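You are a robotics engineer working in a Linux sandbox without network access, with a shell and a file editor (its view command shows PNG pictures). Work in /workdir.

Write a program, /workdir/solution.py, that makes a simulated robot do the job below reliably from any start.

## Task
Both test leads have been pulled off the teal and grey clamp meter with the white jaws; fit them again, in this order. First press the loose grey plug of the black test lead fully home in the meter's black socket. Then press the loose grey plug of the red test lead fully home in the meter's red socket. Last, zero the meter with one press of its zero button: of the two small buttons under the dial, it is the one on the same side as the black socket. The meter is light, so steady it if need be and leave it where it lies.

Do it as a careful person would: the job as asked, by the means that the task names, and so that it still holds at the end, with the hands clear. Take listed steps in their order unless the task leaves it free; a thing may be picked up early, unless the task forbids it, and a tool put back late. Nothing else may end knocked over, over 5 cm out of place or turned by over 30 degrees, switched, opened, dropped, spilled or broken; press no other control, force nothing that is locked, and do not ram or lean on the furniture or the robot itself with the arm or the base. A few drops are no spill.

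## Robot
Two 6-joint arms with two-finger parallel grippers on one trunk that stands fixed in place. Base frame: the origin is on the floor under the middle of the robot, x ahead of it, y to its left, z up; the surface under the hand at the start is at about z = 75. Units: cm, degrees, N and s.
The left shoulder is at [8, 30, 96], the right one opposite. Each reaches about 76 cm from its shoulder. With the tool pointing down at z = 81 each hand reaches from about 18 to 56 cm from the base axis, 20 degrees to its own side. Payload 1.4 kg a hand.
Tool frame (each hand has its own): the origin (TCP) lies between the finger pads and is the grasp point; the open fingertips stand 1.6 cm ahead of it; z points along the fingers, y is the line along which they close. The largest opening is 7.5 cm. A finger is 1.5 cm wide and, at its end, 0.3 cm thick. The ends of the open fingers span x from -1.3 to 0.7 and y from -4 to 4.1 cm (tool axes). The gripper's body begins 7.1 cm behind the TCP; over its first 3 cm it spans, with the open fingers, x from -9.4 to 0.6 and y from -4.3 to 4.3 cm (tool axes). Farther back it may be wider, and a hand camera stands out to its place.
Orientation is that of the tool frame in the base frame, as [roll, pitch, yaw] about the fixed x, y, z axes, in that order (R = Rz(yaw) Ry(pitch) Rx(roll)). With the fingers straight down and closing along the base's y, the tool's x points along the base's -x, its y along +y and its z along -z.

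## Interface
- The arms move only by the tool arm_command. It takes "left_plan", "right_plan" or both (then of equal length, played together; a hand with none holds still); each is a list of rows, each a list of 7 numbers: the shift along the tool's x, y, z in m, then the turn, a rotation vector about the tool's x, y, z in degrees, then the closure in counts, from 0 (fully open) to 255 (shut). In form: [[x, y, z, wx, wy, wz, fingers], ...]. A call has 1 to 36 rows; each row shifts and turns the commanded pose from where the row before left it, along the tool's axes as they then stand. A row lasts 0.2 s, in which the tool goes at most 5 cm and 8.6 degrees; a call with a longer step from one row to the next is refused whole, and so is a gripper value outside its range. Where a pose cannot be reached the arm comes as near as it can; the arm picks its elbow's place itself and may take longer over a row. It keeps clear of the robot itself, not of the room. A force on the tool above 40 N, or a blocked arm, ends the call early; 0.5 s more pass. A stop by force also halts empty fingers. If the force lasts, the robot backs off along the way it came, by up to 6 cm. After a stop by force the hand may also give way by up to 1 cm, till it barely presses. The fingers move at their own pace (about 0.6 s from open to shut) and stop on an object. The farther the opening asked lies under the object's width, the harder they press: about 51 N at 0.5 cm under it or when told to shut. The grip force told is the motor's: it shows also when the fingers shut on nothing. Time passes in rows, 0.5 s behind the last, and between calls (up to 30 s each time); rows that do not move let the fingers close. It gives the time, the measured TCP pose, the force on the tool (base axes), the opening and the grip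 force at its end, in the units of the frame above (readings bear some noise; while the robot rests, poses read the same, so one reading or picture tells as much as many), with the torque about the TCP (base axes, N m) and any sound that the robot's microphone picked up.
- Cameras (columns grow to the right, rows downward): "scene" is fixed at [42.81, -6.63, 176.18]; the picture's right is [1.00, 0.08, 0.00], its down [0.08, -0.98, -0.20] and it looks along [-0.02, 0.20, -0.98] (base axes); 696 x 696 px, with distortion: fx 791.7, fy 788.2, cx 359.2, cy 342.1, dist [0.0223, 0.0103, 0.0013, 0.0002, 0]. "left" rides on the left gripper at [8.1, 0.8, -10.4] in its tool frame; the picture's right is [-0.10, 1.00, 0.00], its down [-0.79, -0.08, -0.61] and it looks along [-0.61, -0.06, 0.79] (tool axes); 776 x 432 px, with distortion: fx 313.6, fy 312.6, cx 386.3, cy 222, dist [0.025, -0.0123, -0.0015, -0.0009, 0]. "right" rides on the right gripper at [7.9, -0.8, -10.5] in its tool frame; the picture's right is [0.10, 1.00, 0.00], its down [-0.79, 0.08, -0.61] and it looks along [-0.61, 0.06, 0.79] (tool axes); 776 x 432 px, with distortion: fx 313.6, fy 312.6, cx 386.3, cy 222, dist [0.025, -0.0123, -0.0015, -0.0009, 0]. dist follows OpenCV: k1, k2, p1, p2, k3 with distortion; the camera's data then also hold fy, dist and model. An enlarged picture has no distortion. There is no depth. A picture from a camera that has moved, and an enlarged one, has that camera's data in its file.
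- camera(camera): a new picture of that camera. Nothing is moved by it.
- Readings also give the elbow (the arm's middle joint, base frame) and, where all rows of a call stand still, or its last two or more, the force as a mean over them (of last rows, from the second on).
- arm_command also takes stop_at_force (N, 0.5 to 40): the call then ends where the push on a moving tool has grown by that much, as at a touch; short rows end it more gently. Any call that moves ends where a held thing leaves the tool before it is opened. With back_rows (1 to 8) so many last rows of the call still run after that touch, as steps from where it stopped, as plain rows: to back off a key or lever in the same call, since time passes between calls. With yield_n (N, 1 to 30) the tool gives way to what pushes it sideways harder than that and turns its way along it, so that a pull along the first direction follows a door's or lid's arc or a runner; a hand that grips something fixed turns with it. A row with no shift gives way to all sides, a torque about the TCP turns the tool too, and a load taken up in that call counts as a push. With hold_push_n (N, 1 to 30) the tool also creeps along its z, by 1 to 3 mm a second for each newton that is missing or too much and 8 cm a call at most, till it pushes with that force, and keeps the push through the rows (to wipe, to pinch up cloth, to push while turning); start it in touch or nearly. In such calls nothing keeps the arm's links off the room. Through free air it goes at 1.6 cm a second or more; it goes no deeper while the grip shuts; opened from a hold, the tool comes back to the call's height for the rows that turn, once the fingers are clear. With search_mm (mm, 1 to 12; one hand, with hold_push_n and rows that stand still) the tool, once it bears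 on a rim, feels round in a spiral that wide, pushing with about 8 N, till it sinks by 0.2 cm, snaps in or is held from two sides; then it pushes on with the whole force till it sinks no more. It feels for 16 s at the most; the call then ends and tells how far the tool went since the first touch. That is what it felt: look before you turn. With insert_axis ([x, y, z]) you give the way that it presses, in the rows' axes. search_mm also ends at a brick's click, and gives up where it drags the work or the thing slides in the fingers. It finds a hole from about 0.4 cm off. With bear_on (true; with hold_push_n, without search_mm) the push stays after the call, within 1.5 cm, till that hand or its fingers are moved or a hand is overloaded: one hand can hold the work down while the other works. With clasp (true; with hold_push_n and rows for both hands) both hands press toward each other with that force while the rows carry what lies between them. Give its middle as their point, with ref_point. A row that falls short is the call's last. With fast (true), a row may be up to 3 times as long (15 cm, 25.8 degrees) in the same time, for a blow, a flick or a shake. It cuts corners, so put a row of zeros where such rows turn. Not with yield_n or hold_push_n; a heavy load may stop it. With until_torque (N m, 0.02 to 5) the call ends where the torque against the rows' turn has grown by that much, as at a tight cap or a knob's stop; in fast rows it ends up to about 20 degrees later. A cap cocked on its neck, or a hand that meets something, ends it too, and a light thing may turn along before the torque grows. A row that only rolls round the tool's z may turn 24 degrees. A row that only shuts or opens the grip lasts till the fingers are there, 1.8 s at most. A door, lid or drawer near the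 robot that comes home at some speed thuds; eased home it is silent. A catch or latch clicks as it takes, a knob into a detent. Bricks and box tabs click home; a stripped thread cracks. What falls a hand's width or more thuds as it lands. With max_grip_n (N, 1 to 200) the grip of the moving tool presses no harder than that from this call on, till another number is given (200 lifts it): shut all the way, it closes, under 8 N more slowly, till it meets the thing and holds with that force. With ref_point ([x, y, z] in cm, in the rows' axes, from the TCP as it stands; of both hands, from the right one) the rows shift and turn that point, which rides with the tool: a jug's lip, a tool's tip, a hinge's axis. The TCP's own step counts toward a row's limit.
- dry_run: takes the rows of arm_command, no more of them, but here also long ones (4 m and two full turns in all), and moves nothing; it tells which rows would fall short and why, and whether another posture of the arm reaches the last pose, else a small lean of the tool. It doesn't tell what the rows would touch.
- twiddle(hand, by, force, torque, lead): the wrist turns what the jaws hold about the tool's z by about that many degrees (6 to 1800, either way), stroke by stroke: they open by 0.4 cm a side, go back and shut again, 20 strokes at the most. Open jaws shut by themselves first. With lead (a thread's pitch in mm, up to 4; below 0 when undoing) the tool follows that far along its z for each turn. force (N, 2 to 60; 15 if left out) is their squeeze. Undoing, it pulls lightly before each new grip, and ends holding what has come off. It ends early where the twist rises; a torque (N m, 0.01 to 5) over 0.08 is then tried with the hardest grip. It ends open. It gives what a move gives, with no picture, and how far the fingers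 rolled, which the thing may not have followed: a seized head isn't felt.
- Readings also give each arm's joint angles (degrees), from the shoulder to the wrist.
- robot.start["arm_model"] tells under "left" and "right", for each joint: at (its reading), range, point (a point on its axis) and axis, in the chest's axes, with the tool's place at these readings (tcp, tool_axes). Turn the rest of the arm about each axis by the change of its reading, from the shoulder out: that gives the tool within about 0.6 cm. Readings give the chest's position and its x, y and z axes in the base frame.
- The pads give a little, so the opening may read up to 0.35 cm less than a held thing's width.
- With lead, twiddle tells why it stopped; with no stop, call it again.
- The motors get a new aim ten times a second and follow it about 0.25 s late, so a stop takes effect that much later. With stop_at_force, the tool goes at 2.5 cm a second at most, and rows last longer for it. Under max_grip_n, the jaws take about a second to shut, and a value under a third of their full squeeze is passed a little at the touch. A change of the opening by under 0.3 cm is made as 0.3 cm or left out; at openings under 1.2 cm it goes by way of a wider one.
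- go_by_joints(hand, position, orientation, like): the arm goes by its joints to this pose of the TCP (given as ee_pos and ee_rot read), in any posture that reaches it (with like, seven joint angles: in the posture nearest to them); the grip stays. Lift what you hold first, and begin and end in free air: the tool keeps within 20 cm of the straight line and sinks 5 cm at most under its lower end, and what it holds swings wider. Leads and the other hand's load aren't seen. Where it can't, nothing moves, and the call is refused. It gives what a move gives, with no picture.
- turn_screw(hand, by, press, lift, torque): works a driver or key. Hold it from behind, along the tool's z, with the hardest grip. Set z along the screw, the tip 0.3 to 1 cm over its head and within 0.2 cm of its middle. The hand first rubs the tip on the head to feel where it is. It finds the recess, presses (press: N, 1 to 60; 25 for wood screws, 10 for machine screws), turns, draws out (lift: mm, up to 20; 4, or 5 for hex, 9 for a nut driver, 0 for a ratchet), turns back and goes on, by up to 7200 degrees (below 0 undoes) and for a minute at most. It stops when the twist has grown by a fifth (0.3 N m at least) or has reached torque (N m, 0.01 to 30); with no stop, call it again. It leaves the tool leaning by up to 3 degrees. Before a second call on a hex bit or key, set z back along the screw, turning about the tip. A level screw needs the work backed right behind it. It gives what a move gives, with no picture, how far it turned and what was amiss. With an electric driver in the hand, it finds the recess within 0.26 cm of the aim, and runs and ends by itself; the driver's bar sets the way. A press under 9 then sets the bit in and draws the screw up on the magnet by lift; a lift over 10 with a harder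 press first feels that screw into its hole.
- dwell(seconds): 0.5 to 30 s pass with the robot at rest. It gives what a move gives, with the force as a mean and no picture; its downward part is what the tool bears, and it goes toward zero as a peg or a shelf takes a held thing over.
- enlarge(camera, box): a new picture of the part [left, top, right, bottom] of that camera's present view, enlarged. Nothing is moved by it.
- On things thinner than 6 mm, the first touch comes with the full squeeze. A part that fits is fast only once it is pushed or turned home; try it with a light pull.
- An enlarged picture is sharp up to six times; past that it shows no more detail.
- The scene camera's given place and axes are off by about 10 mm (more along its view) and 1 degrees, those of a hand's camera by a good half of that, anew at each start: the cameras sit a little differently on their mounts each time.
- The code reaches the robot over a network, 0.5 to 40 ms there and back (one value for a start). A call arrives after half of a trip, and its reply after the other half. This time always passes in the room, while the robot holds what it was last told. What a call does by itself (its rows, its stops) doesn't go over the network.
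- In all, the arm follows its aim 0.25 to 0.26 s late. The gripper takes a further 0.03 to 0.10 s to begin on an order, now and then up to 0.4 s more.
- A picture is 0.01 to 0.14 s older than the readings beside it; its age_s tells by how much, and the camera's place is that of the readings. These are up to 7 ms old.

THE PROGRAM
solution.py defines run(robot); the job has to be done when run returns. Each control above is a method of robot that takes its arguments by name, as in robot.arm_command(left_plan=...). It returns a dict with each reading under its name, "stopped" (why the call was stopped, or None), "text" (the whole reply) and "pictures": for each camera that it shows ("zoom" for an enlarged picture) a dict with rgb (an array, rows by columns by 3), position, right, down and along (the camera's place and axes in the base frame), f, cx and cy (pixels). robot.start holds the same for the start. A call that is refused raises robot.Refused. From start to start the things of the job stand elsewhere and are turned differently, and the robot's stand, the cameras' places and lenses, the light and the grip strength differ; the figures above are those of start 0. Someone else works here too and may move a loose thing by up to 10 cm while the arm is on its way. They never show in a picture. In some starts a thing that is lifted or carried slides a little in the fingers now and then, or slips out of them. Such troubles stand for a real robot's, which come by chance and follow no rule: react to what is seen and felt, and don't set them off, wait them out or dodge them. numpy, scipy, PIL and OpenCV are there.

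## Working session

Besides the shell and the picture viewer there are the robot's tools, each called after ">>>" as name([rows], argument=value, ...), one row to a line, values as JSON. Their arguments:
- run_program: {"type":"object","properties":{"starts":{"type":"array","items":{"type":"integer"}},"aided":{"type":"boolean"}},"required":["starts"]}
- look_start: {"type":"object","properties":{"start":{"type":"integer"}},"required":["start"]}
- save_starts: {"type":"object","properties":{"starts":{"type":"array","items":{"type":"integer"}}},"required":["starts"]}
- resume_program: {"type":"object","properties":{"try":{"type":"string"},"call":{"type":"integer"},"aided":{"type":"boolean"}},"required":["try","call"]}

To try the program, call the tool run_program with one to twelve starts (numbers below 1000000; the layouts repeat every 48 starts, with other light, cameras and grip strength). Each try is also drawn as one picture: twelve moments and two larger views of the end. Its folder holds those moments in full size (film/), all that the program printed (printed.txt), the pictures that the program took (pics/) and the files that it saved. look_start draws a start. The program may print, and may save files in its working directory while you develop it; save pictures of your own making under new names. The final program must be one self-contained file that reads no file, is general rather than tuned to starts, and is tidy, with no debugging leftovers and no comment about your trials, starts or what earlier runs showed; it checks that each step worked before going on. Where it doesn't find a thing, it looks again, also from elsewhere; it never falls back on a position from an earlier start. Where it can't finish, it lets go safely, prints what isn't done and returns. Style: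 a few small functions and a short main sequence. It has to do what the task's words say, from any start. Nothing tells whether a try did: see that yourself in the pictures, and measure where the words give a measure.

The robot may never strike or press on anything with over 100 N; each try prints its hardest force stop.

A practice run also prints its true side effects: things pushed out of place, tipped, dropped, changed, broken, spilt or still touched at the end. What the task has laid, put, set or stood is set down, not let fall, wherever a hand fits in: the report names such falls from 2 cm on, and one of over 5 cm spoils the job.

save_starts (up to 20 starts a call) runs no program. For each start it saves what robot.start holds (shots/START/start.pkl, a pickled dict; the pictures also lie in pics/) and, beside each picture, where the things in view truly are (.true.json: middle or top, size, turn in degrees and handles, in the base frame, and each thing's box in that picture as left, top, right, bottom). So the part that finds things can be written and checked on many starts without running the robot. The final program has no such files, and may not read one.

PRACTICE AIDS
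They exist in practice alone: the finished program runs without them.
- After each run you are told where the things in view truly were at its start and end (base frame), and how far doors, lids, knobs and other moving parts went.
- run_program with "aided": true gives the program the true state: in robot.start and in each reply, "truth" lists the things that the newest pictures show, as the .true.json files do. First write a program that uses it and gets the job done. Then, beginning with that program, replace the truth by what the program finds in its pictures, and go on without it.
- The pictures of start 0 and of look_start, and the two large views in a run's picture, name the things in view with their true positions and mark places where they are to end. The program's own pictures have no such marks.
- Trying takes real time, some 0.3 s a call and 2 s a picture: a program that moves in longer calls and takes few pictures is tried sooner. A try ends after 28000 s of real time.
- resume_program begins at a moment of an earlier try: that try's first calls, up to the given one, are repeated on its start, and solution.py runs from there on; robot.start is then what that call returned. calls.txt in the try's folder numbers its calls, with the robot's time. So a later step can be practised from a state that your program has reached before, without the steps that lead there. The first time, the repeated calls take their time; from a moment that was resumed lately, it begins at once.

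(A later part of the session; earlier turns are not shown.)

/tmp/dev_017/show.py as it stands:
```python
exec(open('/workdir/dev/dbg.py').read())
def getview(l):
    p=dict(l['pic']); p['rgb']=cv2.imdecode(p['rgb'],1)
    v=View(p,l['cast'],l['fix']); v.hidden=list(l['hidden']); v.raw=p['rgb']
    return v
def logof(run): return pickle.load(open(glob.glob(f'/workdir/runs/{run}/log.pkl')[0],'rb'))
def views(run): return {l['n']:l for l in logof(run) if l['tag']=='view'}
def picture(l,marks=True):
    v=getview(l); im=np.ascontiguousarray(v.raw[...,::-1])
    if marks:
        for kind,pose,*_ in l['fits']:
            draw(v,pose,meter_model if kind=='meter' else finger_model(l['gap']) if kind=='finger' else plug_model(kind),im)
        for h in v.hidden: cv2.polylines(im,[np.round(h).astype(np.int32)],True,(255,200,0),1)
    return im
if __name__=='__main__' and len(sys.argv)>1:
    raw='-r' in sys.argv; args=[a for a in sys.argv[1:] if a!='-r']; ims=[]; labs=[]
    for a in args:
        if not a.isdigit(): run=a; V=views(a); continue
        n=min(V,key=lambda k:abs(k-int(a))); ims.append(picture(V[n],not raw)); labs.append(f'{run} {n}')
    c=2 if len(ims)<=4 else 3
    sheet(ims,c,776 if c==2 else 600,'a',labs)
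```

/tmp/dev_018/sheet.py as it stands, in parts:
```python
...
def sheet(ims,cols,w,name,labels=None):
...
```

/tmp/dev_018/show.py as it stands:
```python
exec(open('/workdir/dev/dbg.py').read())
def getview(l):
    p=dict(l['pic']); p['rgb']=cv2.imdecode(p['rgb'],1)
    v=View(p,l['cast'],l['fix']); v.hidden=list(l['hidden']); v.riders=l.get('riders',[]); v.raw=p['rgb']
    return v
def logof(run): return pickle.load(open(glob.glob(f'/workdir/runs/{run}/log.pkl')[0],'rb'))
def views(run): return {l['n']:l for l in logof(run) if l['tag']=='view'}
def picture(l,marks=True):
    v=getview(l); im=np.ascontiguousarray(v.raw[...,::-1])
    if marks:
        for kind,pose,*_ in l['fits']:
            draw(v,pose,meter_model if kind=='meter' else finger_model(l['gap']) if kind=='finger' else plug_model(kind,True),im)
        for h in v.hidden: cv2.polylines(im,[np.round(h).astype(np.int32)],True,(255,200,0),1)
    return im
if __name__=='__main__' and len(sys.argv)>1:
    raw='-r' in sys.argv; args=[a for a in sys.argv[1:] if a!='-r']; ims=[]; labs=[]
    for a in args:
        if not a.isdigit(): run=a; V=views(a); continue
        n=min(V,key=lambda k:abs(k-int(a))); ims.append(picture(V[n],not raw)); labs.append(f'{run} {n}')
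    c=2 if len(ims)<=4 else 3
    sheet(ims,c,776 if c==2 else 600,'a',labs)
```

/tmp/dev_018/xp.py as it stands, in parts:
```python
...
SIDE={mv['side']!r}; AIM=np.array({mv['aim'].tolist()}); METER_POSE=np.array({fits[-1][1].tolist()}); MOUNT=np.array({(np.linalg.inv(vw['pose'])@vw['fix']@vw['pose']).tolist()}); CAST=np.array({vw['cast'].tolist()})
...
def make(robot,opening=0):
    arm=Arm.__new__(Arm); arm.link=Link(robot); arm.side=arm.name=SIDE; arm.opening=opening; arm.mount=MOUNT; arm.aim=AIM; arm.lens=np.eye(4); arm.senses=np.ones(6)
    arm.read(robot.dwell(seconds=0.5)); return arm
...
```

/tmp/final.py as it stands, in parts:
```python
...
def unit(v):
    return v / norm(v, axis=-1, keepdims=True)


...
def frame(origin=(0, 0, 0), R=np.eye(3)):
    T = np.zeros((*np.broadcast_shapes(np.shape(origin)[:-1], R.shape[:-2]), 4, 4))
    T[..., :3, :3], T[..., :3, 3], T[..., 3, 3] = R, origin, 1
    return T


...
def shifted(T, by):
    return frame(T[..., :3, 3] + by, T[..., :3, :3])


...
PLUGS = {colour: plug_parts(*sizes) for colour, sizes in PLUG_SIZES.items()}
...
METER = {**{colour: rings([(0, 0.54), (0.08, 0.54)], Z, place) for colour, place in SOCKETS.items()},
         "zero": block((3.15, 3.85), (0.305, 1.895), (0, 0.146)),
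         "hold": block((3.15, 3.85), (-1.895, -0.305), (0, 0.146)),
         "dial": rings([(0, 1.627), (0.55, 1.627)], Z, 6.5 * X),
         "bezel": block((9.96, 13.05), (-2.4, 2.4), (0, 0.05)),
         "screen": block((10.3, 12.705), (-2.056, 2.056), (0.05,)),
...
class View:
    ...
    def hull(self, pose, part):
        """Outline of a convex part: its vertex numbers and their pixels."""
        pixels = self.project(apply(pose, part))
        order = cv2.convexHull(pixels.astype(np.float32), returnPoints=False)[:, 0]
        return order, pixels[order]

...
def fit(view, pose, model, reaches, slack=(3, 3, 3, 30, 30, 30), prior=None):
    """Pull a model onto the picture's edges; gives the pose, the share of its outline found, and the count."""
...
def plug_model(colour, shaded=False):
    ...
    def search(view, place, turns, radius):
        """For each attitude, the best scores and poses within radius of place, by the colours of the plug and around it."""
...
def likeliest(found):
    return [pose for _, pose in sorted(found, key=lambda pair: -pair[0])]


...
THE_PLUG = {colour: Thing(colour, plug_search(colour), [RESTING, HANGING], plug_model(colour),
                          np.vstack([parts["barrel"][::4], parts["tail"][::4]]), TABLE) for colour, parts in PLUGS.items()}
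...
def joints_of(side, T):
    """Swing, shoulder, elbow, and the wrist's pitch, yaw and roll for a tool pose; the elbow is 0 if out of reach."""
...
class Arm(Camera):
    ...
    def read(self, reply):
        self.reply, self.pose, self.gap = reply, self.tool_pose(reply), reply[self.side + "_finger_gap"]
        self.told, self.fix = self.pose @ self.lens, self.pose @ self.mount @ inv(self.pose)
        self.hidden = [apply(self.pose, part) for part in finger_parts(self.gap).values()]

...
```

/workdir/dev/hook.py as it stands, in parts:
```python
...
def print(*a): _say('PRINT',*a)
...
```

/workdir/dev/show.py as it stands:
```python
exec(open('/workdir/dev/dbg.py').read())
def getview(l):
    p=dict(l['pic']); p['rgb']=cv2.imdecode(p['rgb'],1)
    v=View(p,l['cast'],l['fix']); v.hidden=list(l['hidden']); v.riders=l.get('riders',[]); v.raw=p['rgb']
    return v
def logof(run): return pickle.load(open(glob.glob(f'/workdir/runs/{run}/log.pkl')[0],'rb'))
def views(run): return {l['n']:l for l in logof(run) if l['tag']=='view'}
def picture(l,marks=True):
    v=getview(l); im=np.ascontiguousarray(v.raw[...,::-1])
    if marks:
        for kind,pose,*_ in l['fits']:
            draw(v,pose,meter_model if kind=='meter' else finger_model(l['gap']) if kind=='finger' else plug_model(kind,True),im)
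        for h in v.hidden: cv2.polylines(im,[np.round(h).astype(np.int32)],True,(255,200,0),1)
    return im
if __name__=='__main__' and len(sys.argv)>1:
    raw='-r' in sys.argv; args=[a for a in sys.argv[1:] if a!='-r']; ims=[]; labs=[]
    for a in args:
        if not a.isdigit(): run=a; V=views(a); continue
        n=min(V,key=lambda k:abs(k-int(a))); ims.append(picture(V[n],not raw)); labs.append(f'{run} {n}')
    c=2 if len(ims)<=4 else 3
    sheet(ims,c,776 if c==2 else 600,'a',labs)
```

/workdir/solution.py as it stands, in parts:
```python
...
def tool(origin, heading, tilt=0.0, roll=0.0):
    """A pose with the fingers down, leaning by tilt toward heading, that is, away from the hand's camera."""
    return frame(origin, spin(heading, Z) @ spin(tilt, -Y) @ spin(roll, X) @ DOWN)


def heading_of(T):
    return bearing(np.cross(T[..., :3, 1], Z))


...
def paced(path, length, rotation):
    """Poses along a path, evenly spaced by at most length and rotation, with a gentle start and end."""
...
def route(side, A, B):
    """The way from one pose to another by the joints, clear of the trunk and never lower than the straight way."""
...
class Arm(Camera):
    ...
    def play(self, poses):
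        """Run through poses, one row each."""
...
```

```bash
cd /workdir; python3 - <<'E'
exec(open('dev/show.py').read().split("if __name__")[0])
for r in ('022_start17','022_start19'):
    print(r,[(n,l['cam'][0]) for n,l in views(r).items() if l['cam']=='scene'])
E
```

```text
022_start17 [(7, 's'), (8, 's'), (9, 's'), (10, 's'), (11, 's'), (12, 's'), (13, 's'), (14, 's'), (15, 's'), (16, 's'), (17, 's'), (18, 's'), (19, 's'), (20, 's'), (21, 's'), (22, 's'), (23, 's'), (51, 's'), (52, 's'), (53, 's'), (54, 's'), (55, 's'), (56, 's'), (57, 's'), (58, 's'), (59, 's'), (60, 's'), (95, 's'), (96, 's'), (97, 's'), (98, 's'), (99, 's'), (100, 's'), (101, 's'), (102, 's'), (103, 's'), (104, 's'), (105, 's'), (106, 's'), (107, 's'), (108, 's'), (109, 's'), (110, 's'), (111, 's'), (140, 's'), (141, 's'), (142, 's'), (143, 's'), (144, 's'), (145, 's'), (146, 's'), (147, 's'), (148, 's'), (149, 's'), (184, 's'), (185, 's'), (186, 's'), (187, 's'), (188, 's'), (189, 's'), (190, 's'), (191, 's'), (192, 's'), (193, 's'), (233, 's'), (253, 's')]
022_start19 [(7, 's'), (8, 's'), (9, 's'), (10, 's'), (11, 's'), (12, 's'), (13, 's'), (14, 's'), (15, 's'), (16, 's'), (17, 's'), (18, 's'), (19, 's'), (20, 's'), (21, 's'), (22, 's'), (57, 's'), (58, 's'), (59, 's'), (60, 's'), (61, 's'), (62, 's'), (63, 's'), (64, 's'), (65, 's'), (66, 's'), (109, 's'), (110, 's'), (111, 's'), (112, 's'), (113, 's'), (114, 's'), (115, 's'), (116, 's'), (117, 's'), (118, 's'), (119, 's'), (120, 's'), (121, 's'), (122, 's'), (123, 's'), (124, 's'), (125, 's'), (126, 's'), (127, 's'), (174, 's'), (175, 's'), (176, 's'), (177, 's'), (178, 's'), (179, 's'), (180, 's'), (181, 's'), (182, 's'), (183, 's'), (184, 's'), (185, 's'), (186, 's'), (187, 's'), (188, 's'), (189, 's'), (190, 's'), (191, 's'), (192,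 's')]
```

```bash
cd /workdir; python3 dev/show.py 022_start17 -r 23 60 77 90 111 40
```

```text
(no output)
```

View /workdir/viz/a.png

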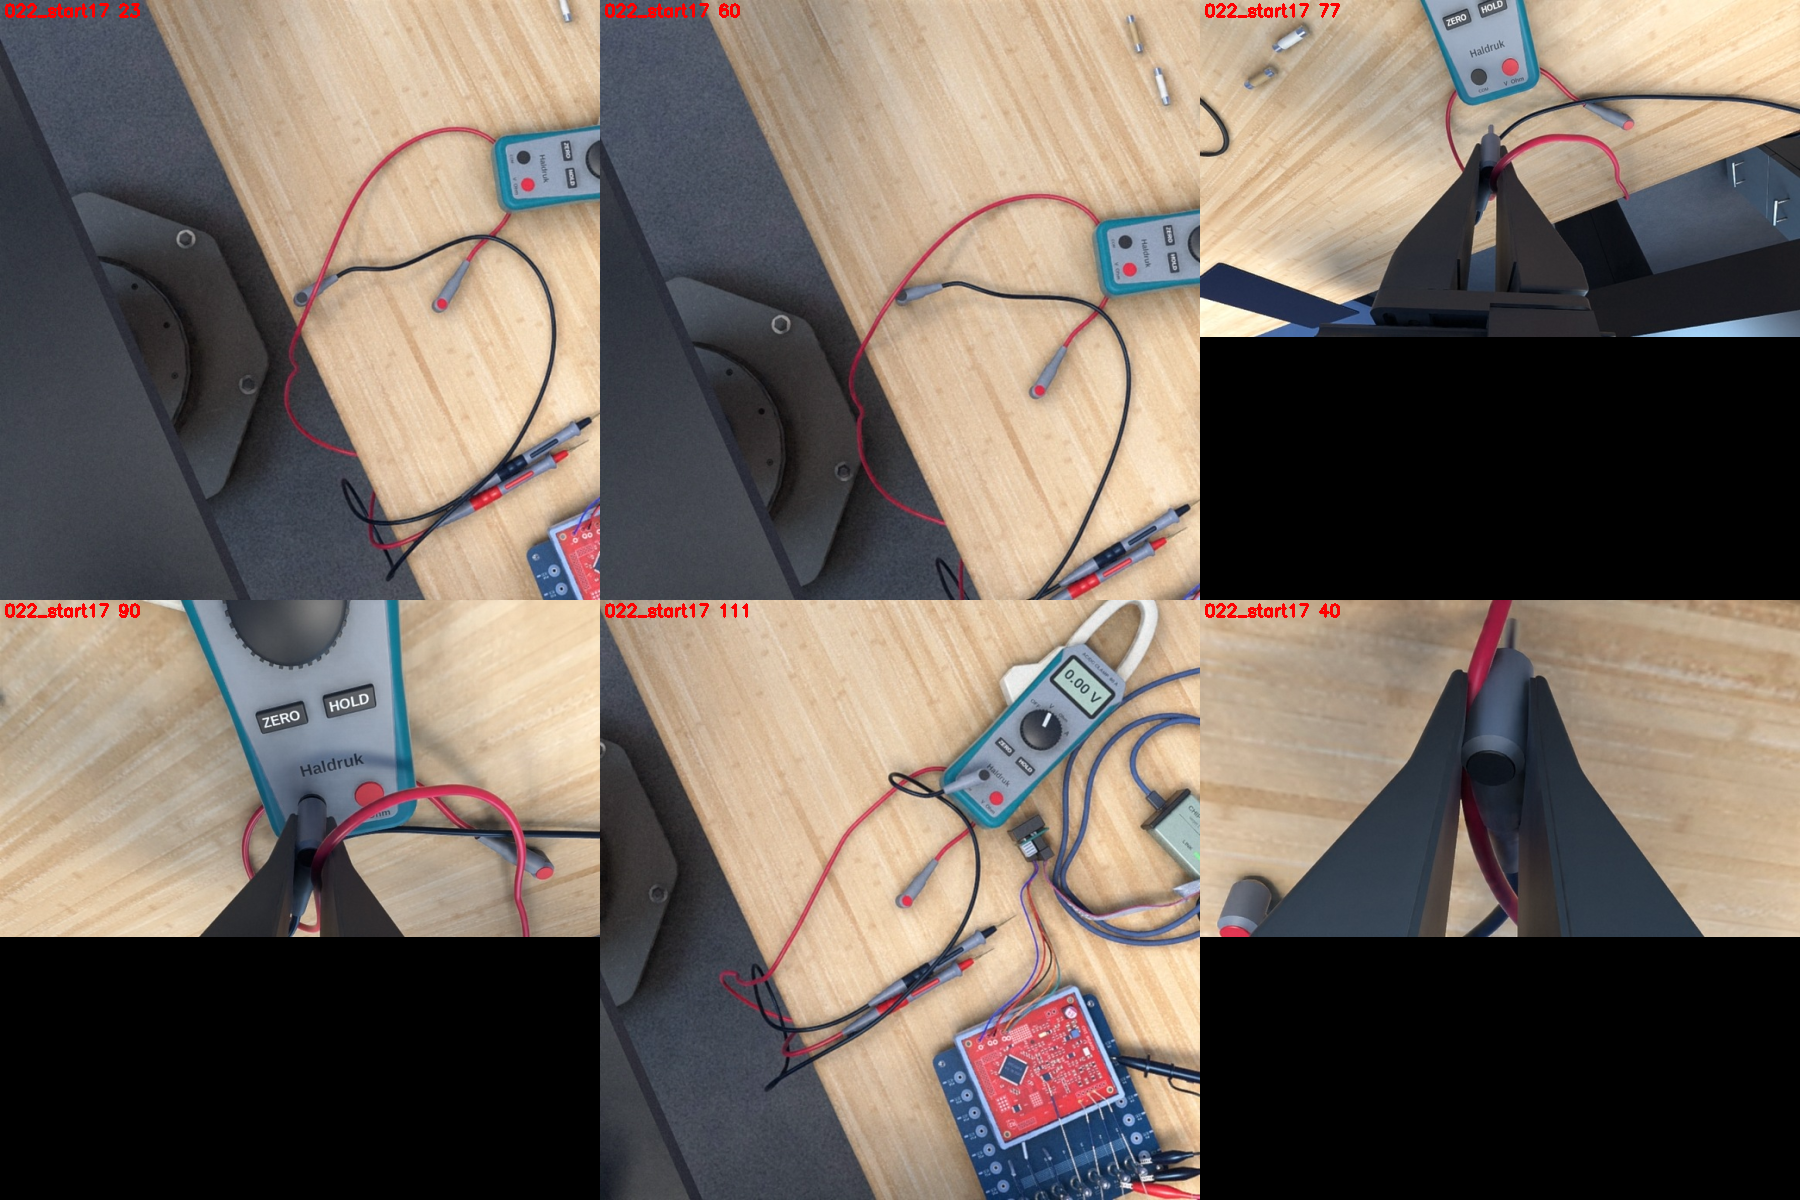

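```bash
cd /workdir; cat dev/xp.py; ls /tmp/*.py dev/ | head -80
```

```text
# build an experiment: python3 dev/xp.py RUN CALL bodyfile
import sys,pickle,numpy as np
run,call,body=sys.argv[1],int(sys.argv[2]),sys.argv[3]
L=pickle.load(open(f'/workdir/runs/{run}/log.pkl','rb'))
mv=[l for l in L if l['tag']=='move' and l['n']<=call][-1]
fits=[f for l in L if l['tag']=='view' and l['n']<=call for f in l['fits'] if f[0]=='meter']
vw=[l for l in L if l['tag']=='view' and l['n']<=call and l['cam']==mv['side']][-1]
src=''.join(open(f'/workdir/dev/{n}').read() for n in ('p1_geom.py','p2_shapes.py','p3_vision.py','p4_arm.py'))
src+=f'''
SIDE={mv['side']!r}; AIM=np.array({mv['aim'].tolist()}); METER_POSE=np.array({fits[-1][1].tolist()}); MOUNT=np.array({(np.linalg.inv(vw['pose'])@vw['fix']@vw['pose']).tolist()}); CAST=np.array({vw['cast'].tolist()})
np.set_printoptions(precision=2,suppress=True,linewidth=200)
def make(robot,opening=0):
    arm=Arm.__new__(Arm); arm.link=Link(robot); arm.side=arm.name=SIDE; arm.opening=opening; arm.mount=MOUNT; arm.aim=AIM; arm.lens=np.eye(4); arm.senses=np.ones(6)
    arm.read(robot.dwell(seconds=0.5)); return arm
def travel_of(robot):
    r=robot.enlarge(camera='scene',box=[300,350,696,696])
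    return [(t['name'][6:10],t.get('now')) for t in r.get('truth',[]) if 'now' in t and 'meter' in t['name']]
def tell(arm,tag,extra=''):
    print(tag,'tip',apply(inv(METER_POSE),apply(arm.pose,TIP))-ZERO,'lag',arm.aim[:3,3]-arm.pose[:3,3],'F',np.array(arm.reply[SIDE+'_force']),arm.reply.get('heard'),extra)
'''+open(body).read()
open('/workdir/solution.py','w').write(src)
/tmp/a.py
/tmp/b1.py
/tmp/b2.py
/tmp/b3.py
/tmp/e.py
/tmp/e1.py
/tmp/e2.py
/tmp/e3.py
/tmp/final.py
/tmp/fr.py
/tmp/pr.py
/tmp/st.py
/tmp/tr.py

dev/:
base.py
build.sh
dbg.py
e1.py
e2.py
e3.py
e4.py
e5.py
e6.py
e7.py
e_coll.py
ecommon.py
ed.py
hook.py
lim.sh
mviews.pkl
old_p2_shapes.py
old_p3_vision.py
p1_geom.py
p2_shapes.py
p3_vision.py
p4_arm.py
p5_plan.py
p6_job.py
s.sh
scene0.pkl
scene1.pkl
sheet.py
show.py
t1.py
t10.py
t11.py
t12.py
t13.py
t14.py
t15.py
t16.py
t17.py
t18.py
t19.py
t2.py
t20.py
t21.py
t22.py
t23.py
t24.py
t25.py
t26.py
t27.py
t3.py
t30.py
t31.py
t32.py
t33.py
t34.py
t35.py
t36.py
t4.py
t5.py
t6.py
t7.py
t8.py
t9.py
tab.py
v1
```

```bash
cd /workdir; cat > /tmp/b1.py <<'E'
def shot(robot,name):
    a=robot.camera(camera=SIDE)['pictures'][SIDE]['rgb']; b=robot.enlarge(camera='scene',box=[250,330,560,640])['pictures']['zoom']['rgb']
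    cv2.imwrite(name+'_h.png',a[...,::-1]); cv2.imwrite(name+'_s.png',b[...,::-1])
def run(robot):
    arm=make(robot,1.8); arm.awaited=None
    shot(robot,'x0')
    P=paced(route(SIDE,arm.aim,tool((25,-45,94),-35,15)),4,8)
    for k,(a,b) in enumerate(((0,4),(4,8),(8,12),(12,16),(16,30))):
        arm.play(P[a:b]); print(arm.pose[:3,3],heading_of(arm.pose)); shot(robot,f'x{k+1}')
E
python3 dev/xp.py 022_start17 93 /tmp/b1.py; python3 -c "exec(open('solution.py').read())"
```

```text
(no output)
```

>>> resume_program(try="022_start17", call=93)

```text
start 17: the program ran to its end; ended at 152 s after 18 calls; force stops 0; side effects: none; picture: runs/023_start17/film.png
truly, at the start (base frame, cm): black meter plug middle [30.6, -7.8, 76.4], turned -19.0 degrees; clamp meter middle [59.0, -9.5, 76.7], turned -108.0 degrees; red meter plug middle [40.6, -12.1, 75.6], turned 60.0 degrees; meter zero button middle [53.3, -6.5, 78.4], slid to -0.0 (shut 0.0, open 0.1); blue hook-up wire middle [46.3, -28.4, 78.1]; red hook-up wire middle [46.8, -28.6, 78.3]; circuit board middle [43.6, -36.6, 78.6], turned 177.0 degrees; black hook-up wire middle [47.0, -28.6, 78.0]; board holder middle [43.6, -36.6, 77.9], turned 177.0 degrees; red test probe middle [38.1, -28.0, 75.6], turned -87.0 degrees; orange hook-up wire middle [47.5, -28.8, 77.7]; black test probe middle [41.0, -26.7, 75.6], turned -85.0 degrees; teal hook-up wire middle [47.8, -28.9, 77.4]; probe station middle [42.8, -40.5, 76.4], turned 176.0 degrees; needle point three middle [44.6, -43.0, 78.8], turned to 0.2 degrees (shut 0.0, open -6.0); ribbon cable middle [52.2, -27.6, 77.0], turned to 0.2 degrees (shut 0.0, open 80.0)
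truly, at the end (base frame, cm): black meter plug middle [47.9, -13.9, 80.1], turned 148.0 degrees; clamp meter middle [59.0, -12.2, 76.7], turned -73.0 degrees; red meter plug middle [41.1, -16.7, 75.6], turned 29.0 degrees; meter zero button middle [52.6, -13.0, 78.4], slid to -0.0 (shut 0.0, open 0.1); probe needle seven middle [36.8, -49.1, 78.9], slid to 0.0 (shut 0.0, open 1.2); needle post seven middle [38.1, -45.4, 78.7], turned to 0.0 degrees (shut 0.0, open 25.0); probe needle six middle [38.3, -49.5, 79.0], slid to 0.0 (shut 0.0, open 1.2); needle post six middle [39.5, -45.5, 78.7], turned to 0.0 degrees (shut 0.0, open 25.0); probe needle five middle [39.2, -49.4, 78.9], slid to 0.0 (shut 0.0, open 1.2); needle post five middle [40.9, -45.5, 78.7], turned to 0.0 degrees (shut 0.0, open 25.0); probe needle four middle [42.2, -45.4, 78.9], slid to 0.0 (shut 0.0, open 1.2); needle post four middle [42.4, -45.7, 78.7], turned to 0.0 degrees (shut 0.0, open 25.0); probe needle three middle [42.0, -50.6, 79.0], slid to 0.0 (shut 0.0, open 0.4); test lead clip middle [43.6, -51.4, 79.7], turned 176.0 degrees; needle post three middle [43.9, -45.8, 78.7], turned to 0.0 degrees (shut 0.0, open 25.0); probe needle two middle [43.8, -50.6, 79.0], slid to 0.0 (shut 0.0, open 0.4)
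truly, parts that move: meter zero button slides from 0 (shut) to 1 (open) mm: -0 at the start, -0 to -0 on the way, -0 at the end; needle point three turns from 0 (shut) to -6 (open) degrees: 0.2 at the start, 0.2 to 0.2 on the way, 0.2 at the end; ribbon cable turns from 0 (shut) to 80 (open) degrees: 0.2 at the start, -0.1 to 0.2 on the way, -0.1 at the end; probe needle seven slides from 0 (shut) to 12 (open) mm: 0 at the start, 0 to 0 on the way, 0 at the end; needle post seven turns from 0 (shut) to 25 (open) degrees: 0 at the start, 0 to 0 on the way, 0 at the end; probe needle six slides from 0 (shut) to 12 (open) mm: 0 at the start, 0 to 0 on the way, 0 at the end; probe needle five slides from 0 (shut) to 12 (open) mm: 0 at the start, 0 to 0 on the way, 0 at the end; needle post six turns from 0 (shut) to 25 (open) degrees: 0 at the start, 0 to 0 on the way, 0 at the end
[ 50.43 -16.02  89.51] 116.25061210666814
[ 48.51 -26.36  92.51] 85.38222106898701
[ 43.64 -34.71  94.35] 54.67543984610633
[ 37.52 -40.44  95.34] 24.27351353360821
[ 25.26 -44.89  94.02] -34.4746241814343
```

```bash
cd /workdir; python3 - <<'E'
exec(open('dev/dbg.py').read())
ims=[cv2.imread(f'runs/023_start17/x{k}_{c}.png') for c in 'hs' for k in range(3)]
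ims=[i if i.shape[0]<500 else i[:600] for i in ims]
sheet(ims,3,600,'a',['h0','h1','h2','s0','s1','s2'])
E
```

```text
(no output)
```

View /workdir/viz/a.png

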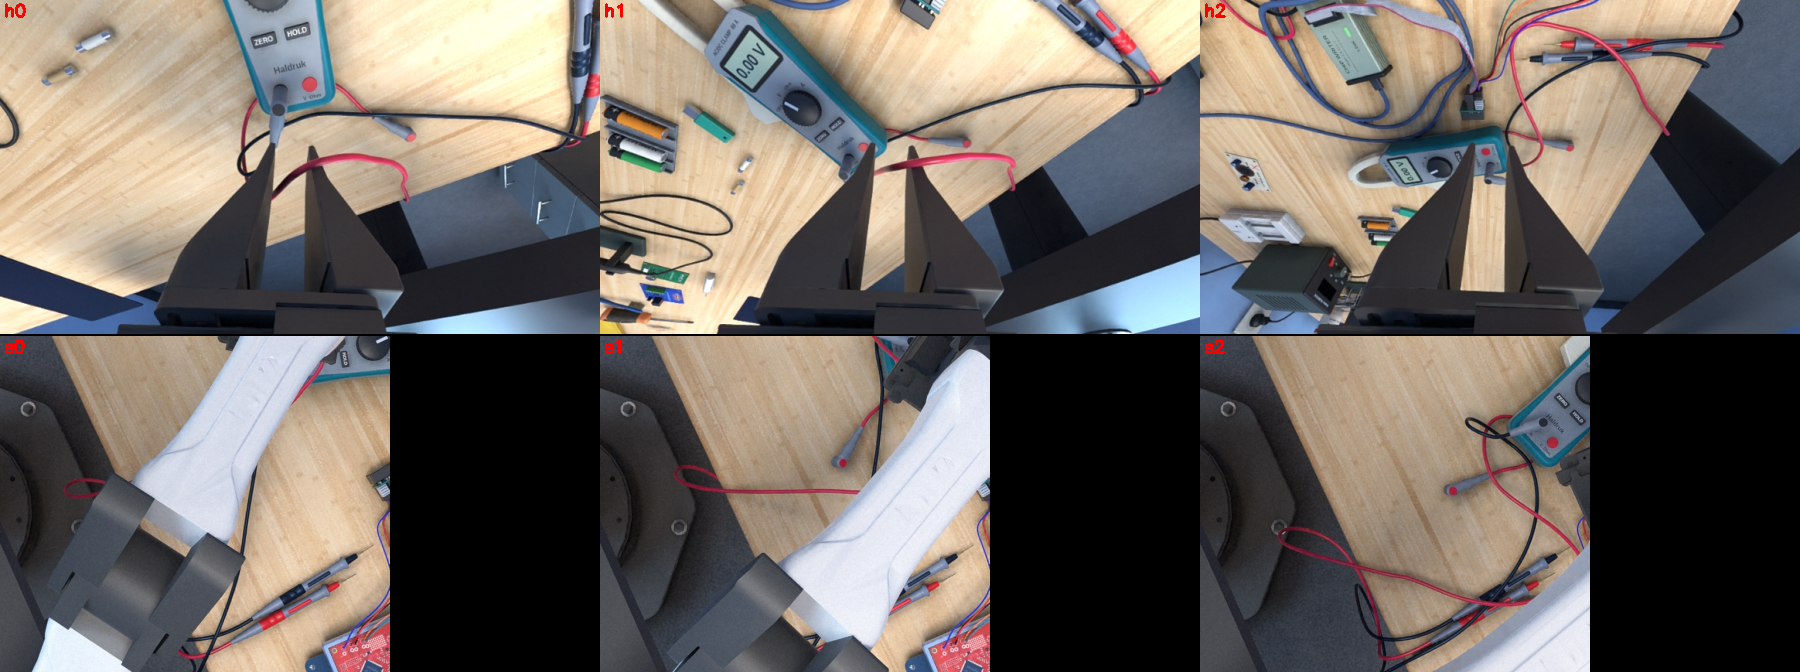

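```bash
cd /workdir; sed -n '/^ 8[1-9] /,/^109 /p' runs/022_start19/log.txt | grep -v ' fit ' | cut -c1-140; python3 dev/show.py 022_start19 -r 22 66 80 93 96 109
```

```text
 81 155.4 CARRY yaw 60 h58 t37 r0
 81 155.4  settle [ 1.75  3.17 -2.53] 5.9
 82 161.0   move r 10 [49.75  0.28 83.78] h57 t44 r0 lag [-0.3   0.13 -0.76] F [-1.1 -1.9  2.9] gap 0.97 lee42
 85 161.0   base [ 0.57 -0.27  3.02]
 85 161.0  settle [-0.61  0.3  -0.95] 5.4
 86 166.0   move r 8 [49.54  0.57 83.13] h53 t42 r1 lag [-0.66  0.2  -1.03] F [-0.2 -0.6  1.9] gap 0.97 lee41
 89 166.0   base [ 0.37 -0.41  2.39]
 89 166.0  nudge [-0.38  0.37 -0.33]
 90 169.4   move r 3 [49.4   0.81 83.03] h52 t42 r1 lag [-0.9   0.33 -1.26] F [ 1.2 -1.7  3.4] gap 0.97 lee42
 93 169.4   base [ 0.22 -0.21  2.26]
 93 169.4  nudge [-0.27  0.21 -1.35]
 94 174.3   move r 4 [49.53  1.54 82.89] h53 t44 r1 lag [-1.3  -0.19 -2.48] F [-0.1 -1.6  5.5] gap 0.97 lee42
 97 174.3   base [ 0.4  -0.1   2.21]
 97 174.3  nudge [-0.46  0.15 -1.3 ]
 98 179.4   move r 4 [49.83  2.29 82.77] h53 t46 r0 lag [-2.06 -0.79 -3.67] F [-1.9 -2.4  7.1] gap 0.97 lee43
 98 179.4 PRINT Starting this step again: something is in the hand's way.
 98 179.4 BEGIN lay_down
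 99 181.2   move r 3 [48.91  1.47 83.12] h52 t43 r1 lag [-1.14  0.03 -0.02] F [ 4.9  1.3 -2.6] gap 0.97 lee42
100 182.7   move r 5 [41.87 -2.01 82.72] h52 t46 r-1 lag [-0.94 -0.24 -0.21] F [ 5.3  2.3 -2.9] gap 0.97 lee37
100 182.7  settle [-0.98 -0.25 -4.22] 1.5
101 185.1   move r 9 [42.34 -1.12 81.7 ] h53 t51 r-1 lag [-2.45 -1.41 -3.37] F [-1.7 -1.8  8.3] gap 0.97 lee34
101 185.1  nudge [-0.  -0.  -0.6]
102 186.2   move r 3 [42.31 -0.98 81.3 ] h53 t51 r-1 lag [-2.42 -1.55 -3.58] F [-3.5 -3.3  8.3] gap 0.97 lee34
102 186.2  nudge [-0.  -0.  -0.6]
103 187.3   move r 3 [42.41 -0.82 80.72] h53 t52 r-1 lag [-2.52 -1.7  -3.6 ] F [-1.4 -2.8  7.8] gap 0.97 lee34
103 187.3  nudge [-0.  -0.  -0.6]
104 188.4   move r 3 [42.47 -0.73 80.57] h53 t52 r-1 lag [-2.57 -1.79 -4.06] F [-3.7 -4.  12.7] gap 0.97 lee34
104 188.4 DONE lay_down
105 189.8   move r 3 [40.81 -2.07 77.35] h53 t46 r0 lag [-0.91 -0.45 -0.84] F [1.7 0.3 2.3] gap 1.76 lee34
106 191.3   move r 5 [39.65 -2.87 80.73] h53 t43 r1 lag [0.25 0.35 0.78] F [-0.4  0.2 -3.4] gap 1.76 lee34
107 192.2   move r 2 [39.78 -2.66 83.29] h53 t43 r1 lag [0.12 0.14 0.84] F [ 1.3  0.2 -3.1] gap 1.76 lee34
108 196.0   move r 16 [ 25.26 -44.97  93.78] h-35 t15 r0 lag [-0.26 -0.03  0.22] F [ 4.6 -2.   0.8] gap 1.76 lee15
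```

View /workdir/viz/a.png

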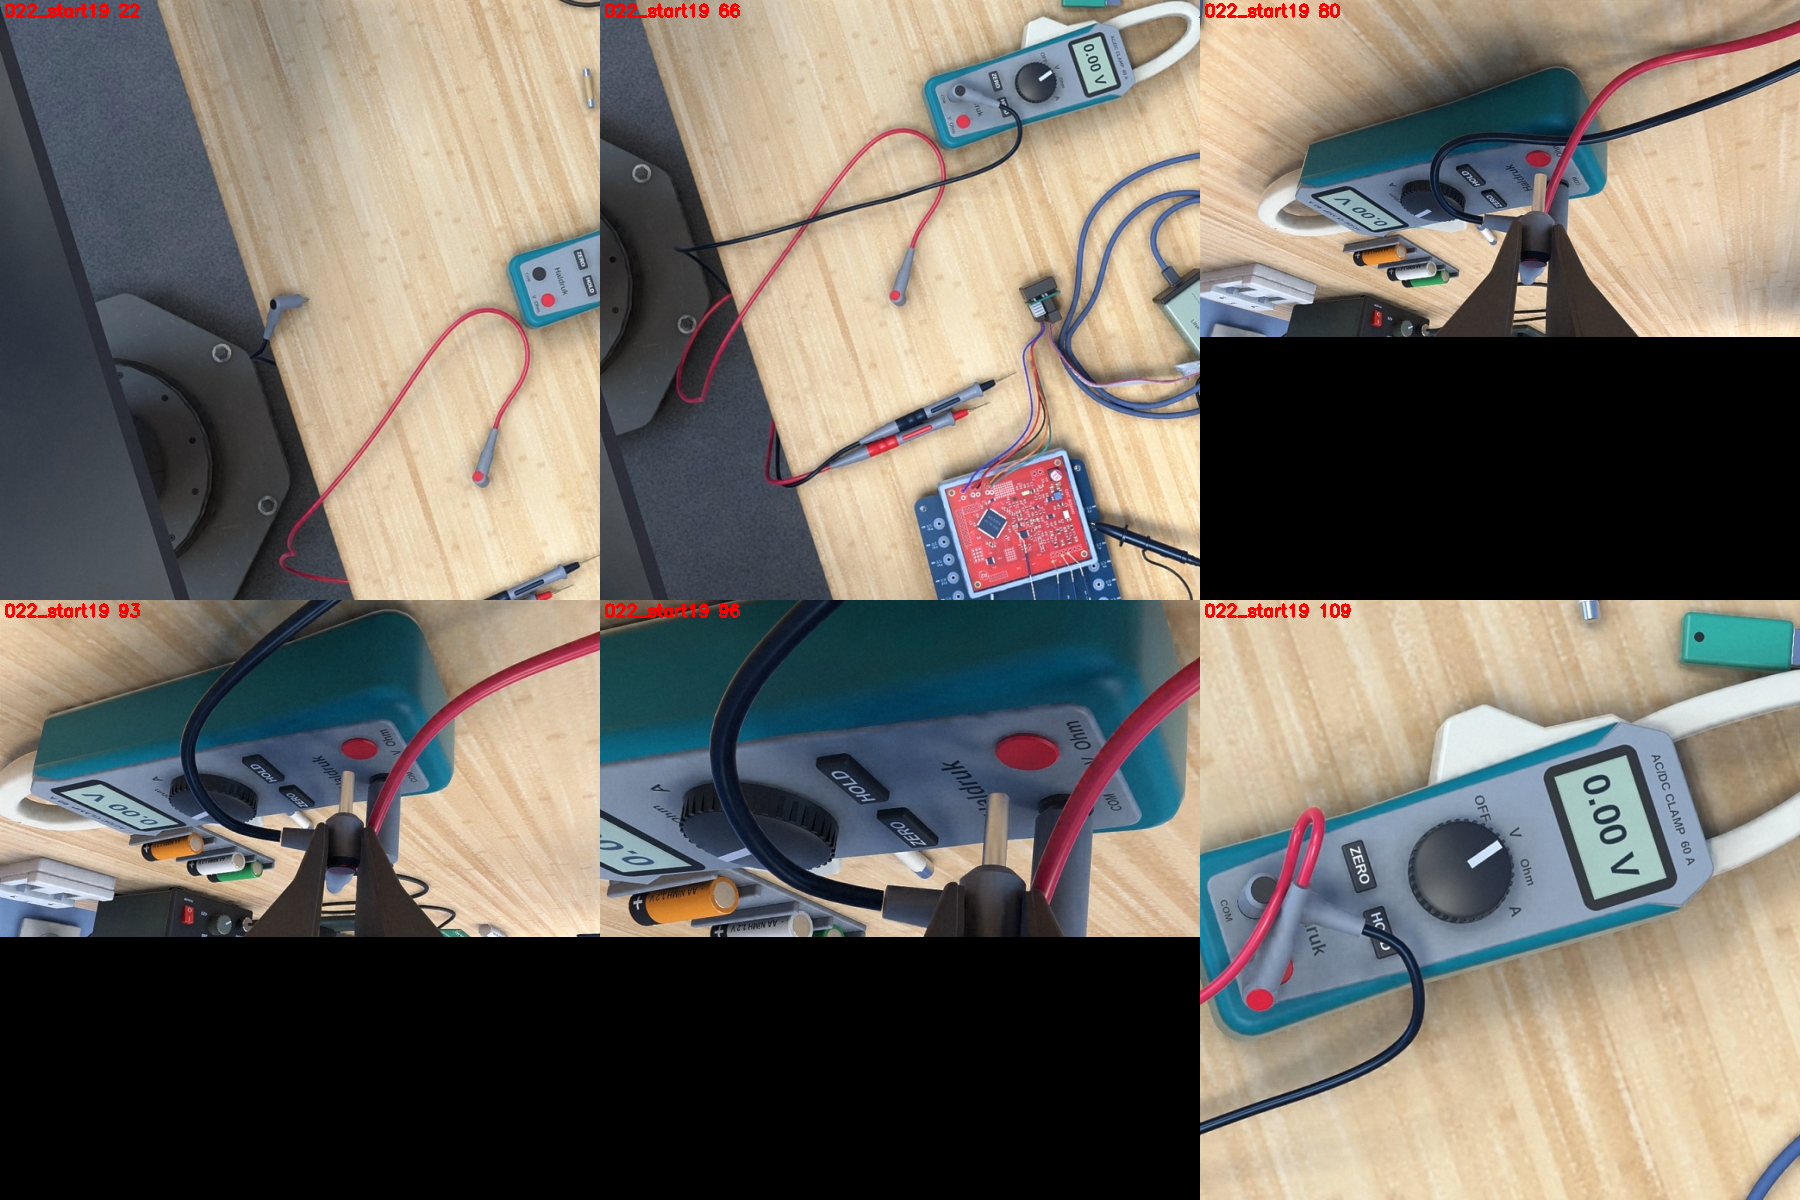

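```bash
cd /workdir; sed -n '/^ 3[5-9] /,/^ 44 /p' runs/022_start25/log.txt | cut -c1-150; sed -n '/^ 8[0-9] /,/^ 89 /p' runs/022_start25/log.txt | cut -c1-150;  sed -n '/^21[2-9] /,/^222 /p' runs/022_start25/log.txt | grep -v ' fit '| cut -c1-140; python3 dev/show.py 022_start25 38 40 43 83 85 88
```

```text
 35  74.2   move l 4 [47.89  4.48 83.21] h32 t1 r-6 lag [ 0.39 -0.14  1.39] F [ 0.8 -1.1 -1.6] gap 0.57 lee19
 35  74.2 BEGIN hand_over
 36  74.2 REHEARSE True every row is in reach
 37  78.0   move l 13 [ 40.26 -11.49  89.89] h39 t-19 r-57 lag [-0.27 -0.21  0.84] F [ 4.9 -1.6 -1.3] gap 0.57 lee29
 38  78.0  fit left black [ 37.26 -11.73  88.18] z[ 0.35 -0.43  0.83] h16 0.90 90 moved [0.   0.05 0.01] 0
 38  78.0  fit left black [ 37.24 -11.69  88.21] z[ 0.36 -0.44  0.82] h19 0.92 91 moved [-0.02  0.04  0.03] 3
 39  83.7   move r 16 [ 40.08 -16.82  96.98] h7 t20 r29 lag [0.19 0.4  0.08] F [-0.6 -1.2  0.7] gap 2.21 lee34
 40  83.7  fit right black [ 36.78 -12.67  88.76] z[ 0.2  -0.45  0.87] h16 1.00 119 moved [-0.48 -0.93  0.58] 11
 40  83.7  settle [-2.82  1.86 -4.  ] 11.0
 41  87.9   move r 11 [ 37.35 -14.62  93.46] h14 t31 r30 lag [-0.16  0.05 -0.4 ] F [ 1.3 -0.5  1.6] gap 2.21 lee32
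 42  87.9  fit right black [ 34.73 -14.01  90.19] z[-0.12 -0.53  0.84] h-3 0.41 39 moved [-2.05 -1.35  1.43] 22
 43  87.9  fit right black [ 34.09 -14.42  90.83] z[-0.25 -0.62  0.75] h-10 0.48 51 moved [-2.69 -1.75  2.07] 31
 43  87.9 PRINT Starting this step again: the plug is not where it was.
 44  93.3   move r 5 [ 38.17 -16.84  96.89] h13 t29 r29 lag [0.   0.02 0.52] F [ 0.5  0.9 -2.5] gap 2.21 lee36
 80 193.9   move r 4 [ 36.49 -11.69  84.22] h18 t8 r9 lag [0.28 0.16 0.59] F [-1.6 -0.6 -3.7] gap 0.59 lee32
 80 193.9 BEGIN hand_over
 81 193.9 REHEARSE True every row is in reach
 82 200.3   move r 26 [34.89  2.49 90.22] h161 t-24 r-33 lag [-0.03  0.15  0.28] F [ 1.9  3.8 -0.5] gap 0.57 lee15
 83 200.3  fit right black [36.79 -0.17 88.68] z[0.22 0.71 0.67] h152 0.96 128 moved [-0.23 -0.   -0.03] 4
 83 200.3  fit right black [36.78 -0.17 88.69] z[0.22 0.71 0.67] h153 0.97 128 moved [-0.   -0.    0.01] 1
 84 205.5   move l 20 [39.03  7.73 95.78] h-40 t19 r-45 lag [ 0.02 -0.48 -0.1 ] F [-8.4  1.5 -1.1] gap 2.17 lee23
 85 205.5  fit left black [36.69  0.13 89.29] z[0.35 0.72 0.6 ] h156 0.73 62 moved [-0.09  0.3   0.6 ] 15
 85 205.5  settle [-0.92 -4.22 -3.41] 15.8
 86 212.2   move l 12 [38.21  3.2  92.39] h-22 t4 r-53 lag [ 0.11 -0.15 -0.31] F [-3.8  1.1  0. ] gap 2.17 lee25
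 87 212.2  fit left black [35.65  2.42 90.57] z[0.53 0.68 0.5 ] h142 0.47 21 moved [-1.04  2.28  1.29] 15
 88 212.2  fit left black [40.1  -0.65 88.72] z[0.37 0.73 0.58] h171 0.85 23 moved [ 3.41 -0.78 -0.56] 26
 88 212.2 PRINT Starting this step again: the plug is not where it was.
 89 216.6   move l 5 [39.83  6.71 95.2 ] h-22 t4 r-53 lag [ 0.24 -0.08 -0.1 ] F [-3.2 -0.5  0. ] gap 2.17 lee8
212 442.0  nudge [ 0.22 -0.12 -2.13]
213 444.1   move r 6 [48.17 -1.5  81.65] h91 t18 r-1 lag [-0.3  -0.09 -0.73] F [ 0.1 -0.5  1. ] gap 0.0 lee21
214 444.1  nudge [-0.23 -0.37 -0.58]
215 445.7   move r 3 [47.87 -1.85 80.7 ] h91 t17 r-1 lag [-0.22 -0.08 -0.38] F [1.1 0.6 1.2] gap 0.0 lee22
216 445.7 TAP
216 445.7  nudge [ 0.02  0.02 -0.2 ]
217 447.1   move r 2 [47.91 -1.83 80.68] h91 t17 r-1 lag [-0.23 -0.08 -0.56] F [ 1.5 -0.1  2.2] gap 0.0 lee22
217 447.1  nudge [-0.02 -0.   -0.2 ]
218 448.0   move r 2 [47.81 -1.92 80.29] h91 t17 r-1 lag [-0.15  0.01 -0.37] F [-0.2  0.4  1.6] gap 0.0 lee22
218 448.0  nudge [ 0.09  0.11 -0.19]
219 449.0   move r 2 [47.73 -1.91 80.19] h91 t17 r-1 lag [ 0.02  0.1  -0.47] F [-3.  -2.7 -0.2] gap 0.0 lee22
219 449.0  nudge [ 0.18  0.11 -0.19]
220 449.9 HEARD click, click
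220 449.9   move r 2 [47.82 -1.86 80.11] h91 t16 r-1 lag [ 0.1   0.15 -0.58] F [ 0.  -1.3  3. ] gap 0.0 lee22
220 449.9  nudge [ 0.09  0.06 -0.2 ]
221 451.3   move r 4 [48.12 -1.83 81.5 ] h91 t17 r-2 lag [0.34 0.39 1.17] F [ 6.   2.7 -2.6] gap 0.0 lee21
221 451.3 DONE zero_meter
222 453.0   move r 6 [48.14 -1.91 86.53] h91 t17 r-2 lag [0.25 0.24 1.13] F [-6.5 -4.5 -3.4] gap 0.0 lee17
```

View /workdir/viz/a.png

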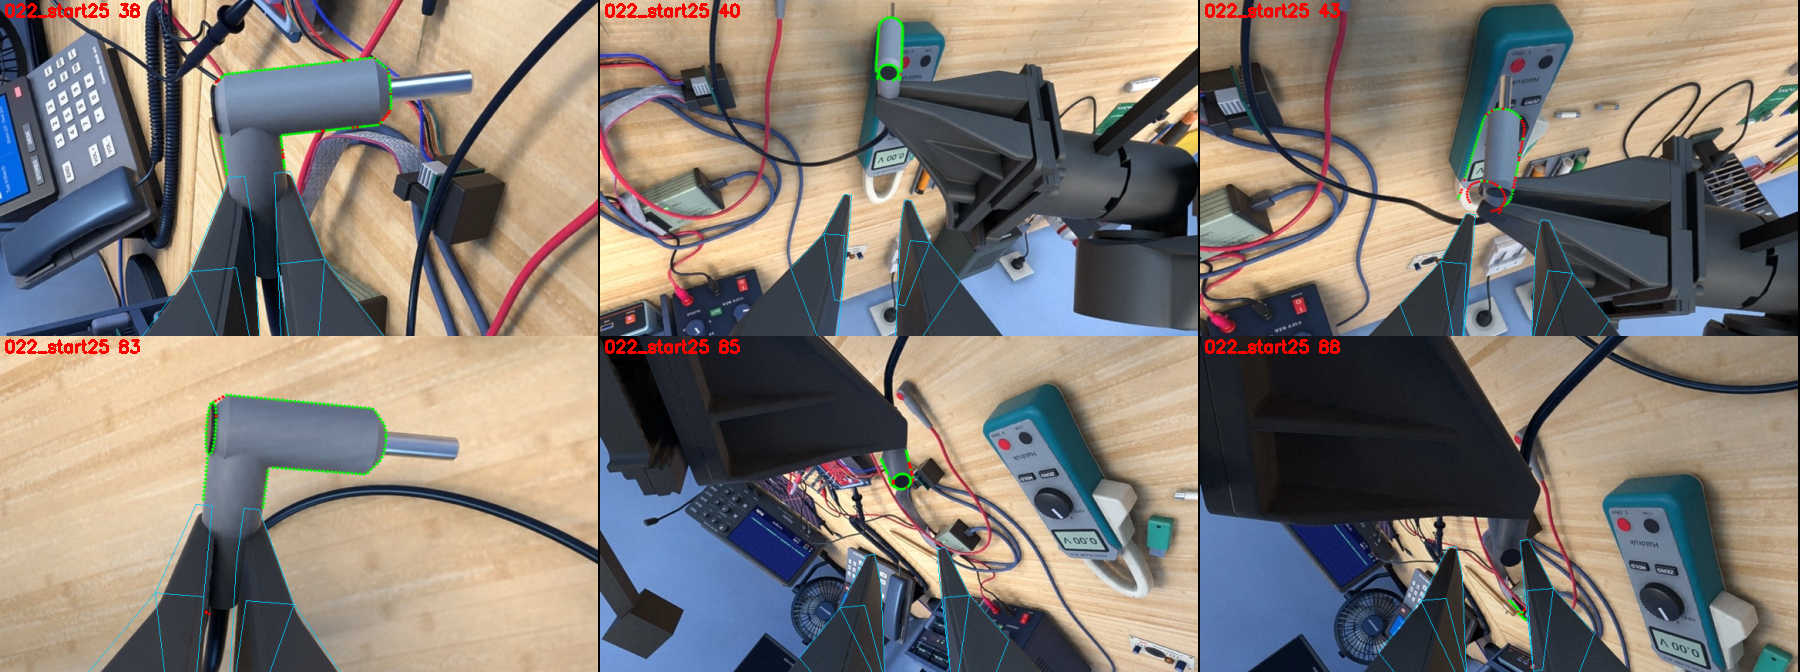

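```bash
cd /workdir; python3 - <<'E'
exec(open('dev/show.py').read().split("if __name__")[0])
V=views('022_start25'); ims=[]
P=V[40]['fits'][0][1]; G=V[40]['fits'][0][4]
M=V[13]['fits'][-1][1]; eye=np.array(V[13]['pic']['position']); M=frame(eye+(M[:3,3]-eye)*(78.1-eye[2])/(M[2,3]-eye[2]),M[:3,:3])
for n in (40,42,43):
    v=getview(V[n]); im=np.ascontiguousarray(v.raw[...,::-1])
    for part in PLUGS['black'].values(): cv2.polylines(im,[np.round(v.hull(P,part)[1]).astype(np.int32)],True,(0,255,0),1)
    for part in METER.values(): cv2.polylines(im,[np.round(v.hull(M,part)[1]).astype(np.int32)],True,(0,255,255),1)
    ims.append(im)
v=getview(V[43]); f=likeliest(THE_PLUG['black'].search(v,P[:3,3],[P[:3,:3]],4))
for g in f:
    for dz in (-1,0,1,2):
        g2=shifted(g,dz*unit(g[:3,3]-v.position)); r=fit(v,g2,plug_model('black'),(0.5,0.4,0.3,0.2,0.1,0.05,0.03)); print(g2[:3,3].round(2),r[0][:3,3].round(2),r[0][:3,2].round(2),r[1:])
sheet(ims,2,776,'a',['40','42','43'])
for l in logof('022_start25'):
    if l['tag']=='move' and 37<=l['n']<=45: print(l['n'],l['side'],joints_of(l['side'],l['pose']).round(1))
E
```

```text
[ 35.78 -13.14  89.27] [ 33.68 -14.77  91.25] [-0.49 -0.56  0.66] (np.float32(0.40468702), np.float32(46.13432))
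[ 36.49 -12.65  88.76] [ 34.36 -14.38  90.8 ] [-0.67 -0.48  0.56] (np.float32(0.4049124), np.float32(45.35019))
[ 37.2  -12.16  88.25] [ 34.24 -14.47  90.89] [-0.68 -0.48  0.56] (np.float32(0.3930183), np.float32(44.01805))
[ 37.91 -11.68  87.74] [ 34.33 -14.39  90.81] [-0.61 -0.51  0.6 ] (np.float32(0.42958865), np.float32(49.402695))
[ 32.46 -13.01  89.36] [ 33.13 -14.19  90.58] [-0.11 -0.64  0.76] (np.float32(0.44990432), np.float32(49.93938))
[ 33.01 -12.43  88.76] [ 32.85 -12.37  88.89] [ 0.01 -0.69  0.72] (np.float32(0.3264499), np.float32(37.21529))
[ 33.57 -11.84  88.17] [ 32.86 -12.36  88.89] [ 0.01 -0.69  0.72] (np.float32(0.3239476), np.float32(37.253975))
[ 34.12 -11.26  87.58] [34.69 -9.98 86.66] [ 0.25 -0.63  0.74] (np.float32(0.3572696), np.float32(36.798767))
37 left [-33.6  44.9  78.3  -2.9 -50.7 -74.9]
39 right [ 8.2  6.3 91.8 42.2 25.9 13.3]
41 right [ 12.7  -5.  116.2  15.6  24.6  17.1]
44 right [  8.2  -5.4 107.4  27.8  26.8  13.5]
45 right [  6.3  -5.5 103.6  32.2  27.8  12. ]
```

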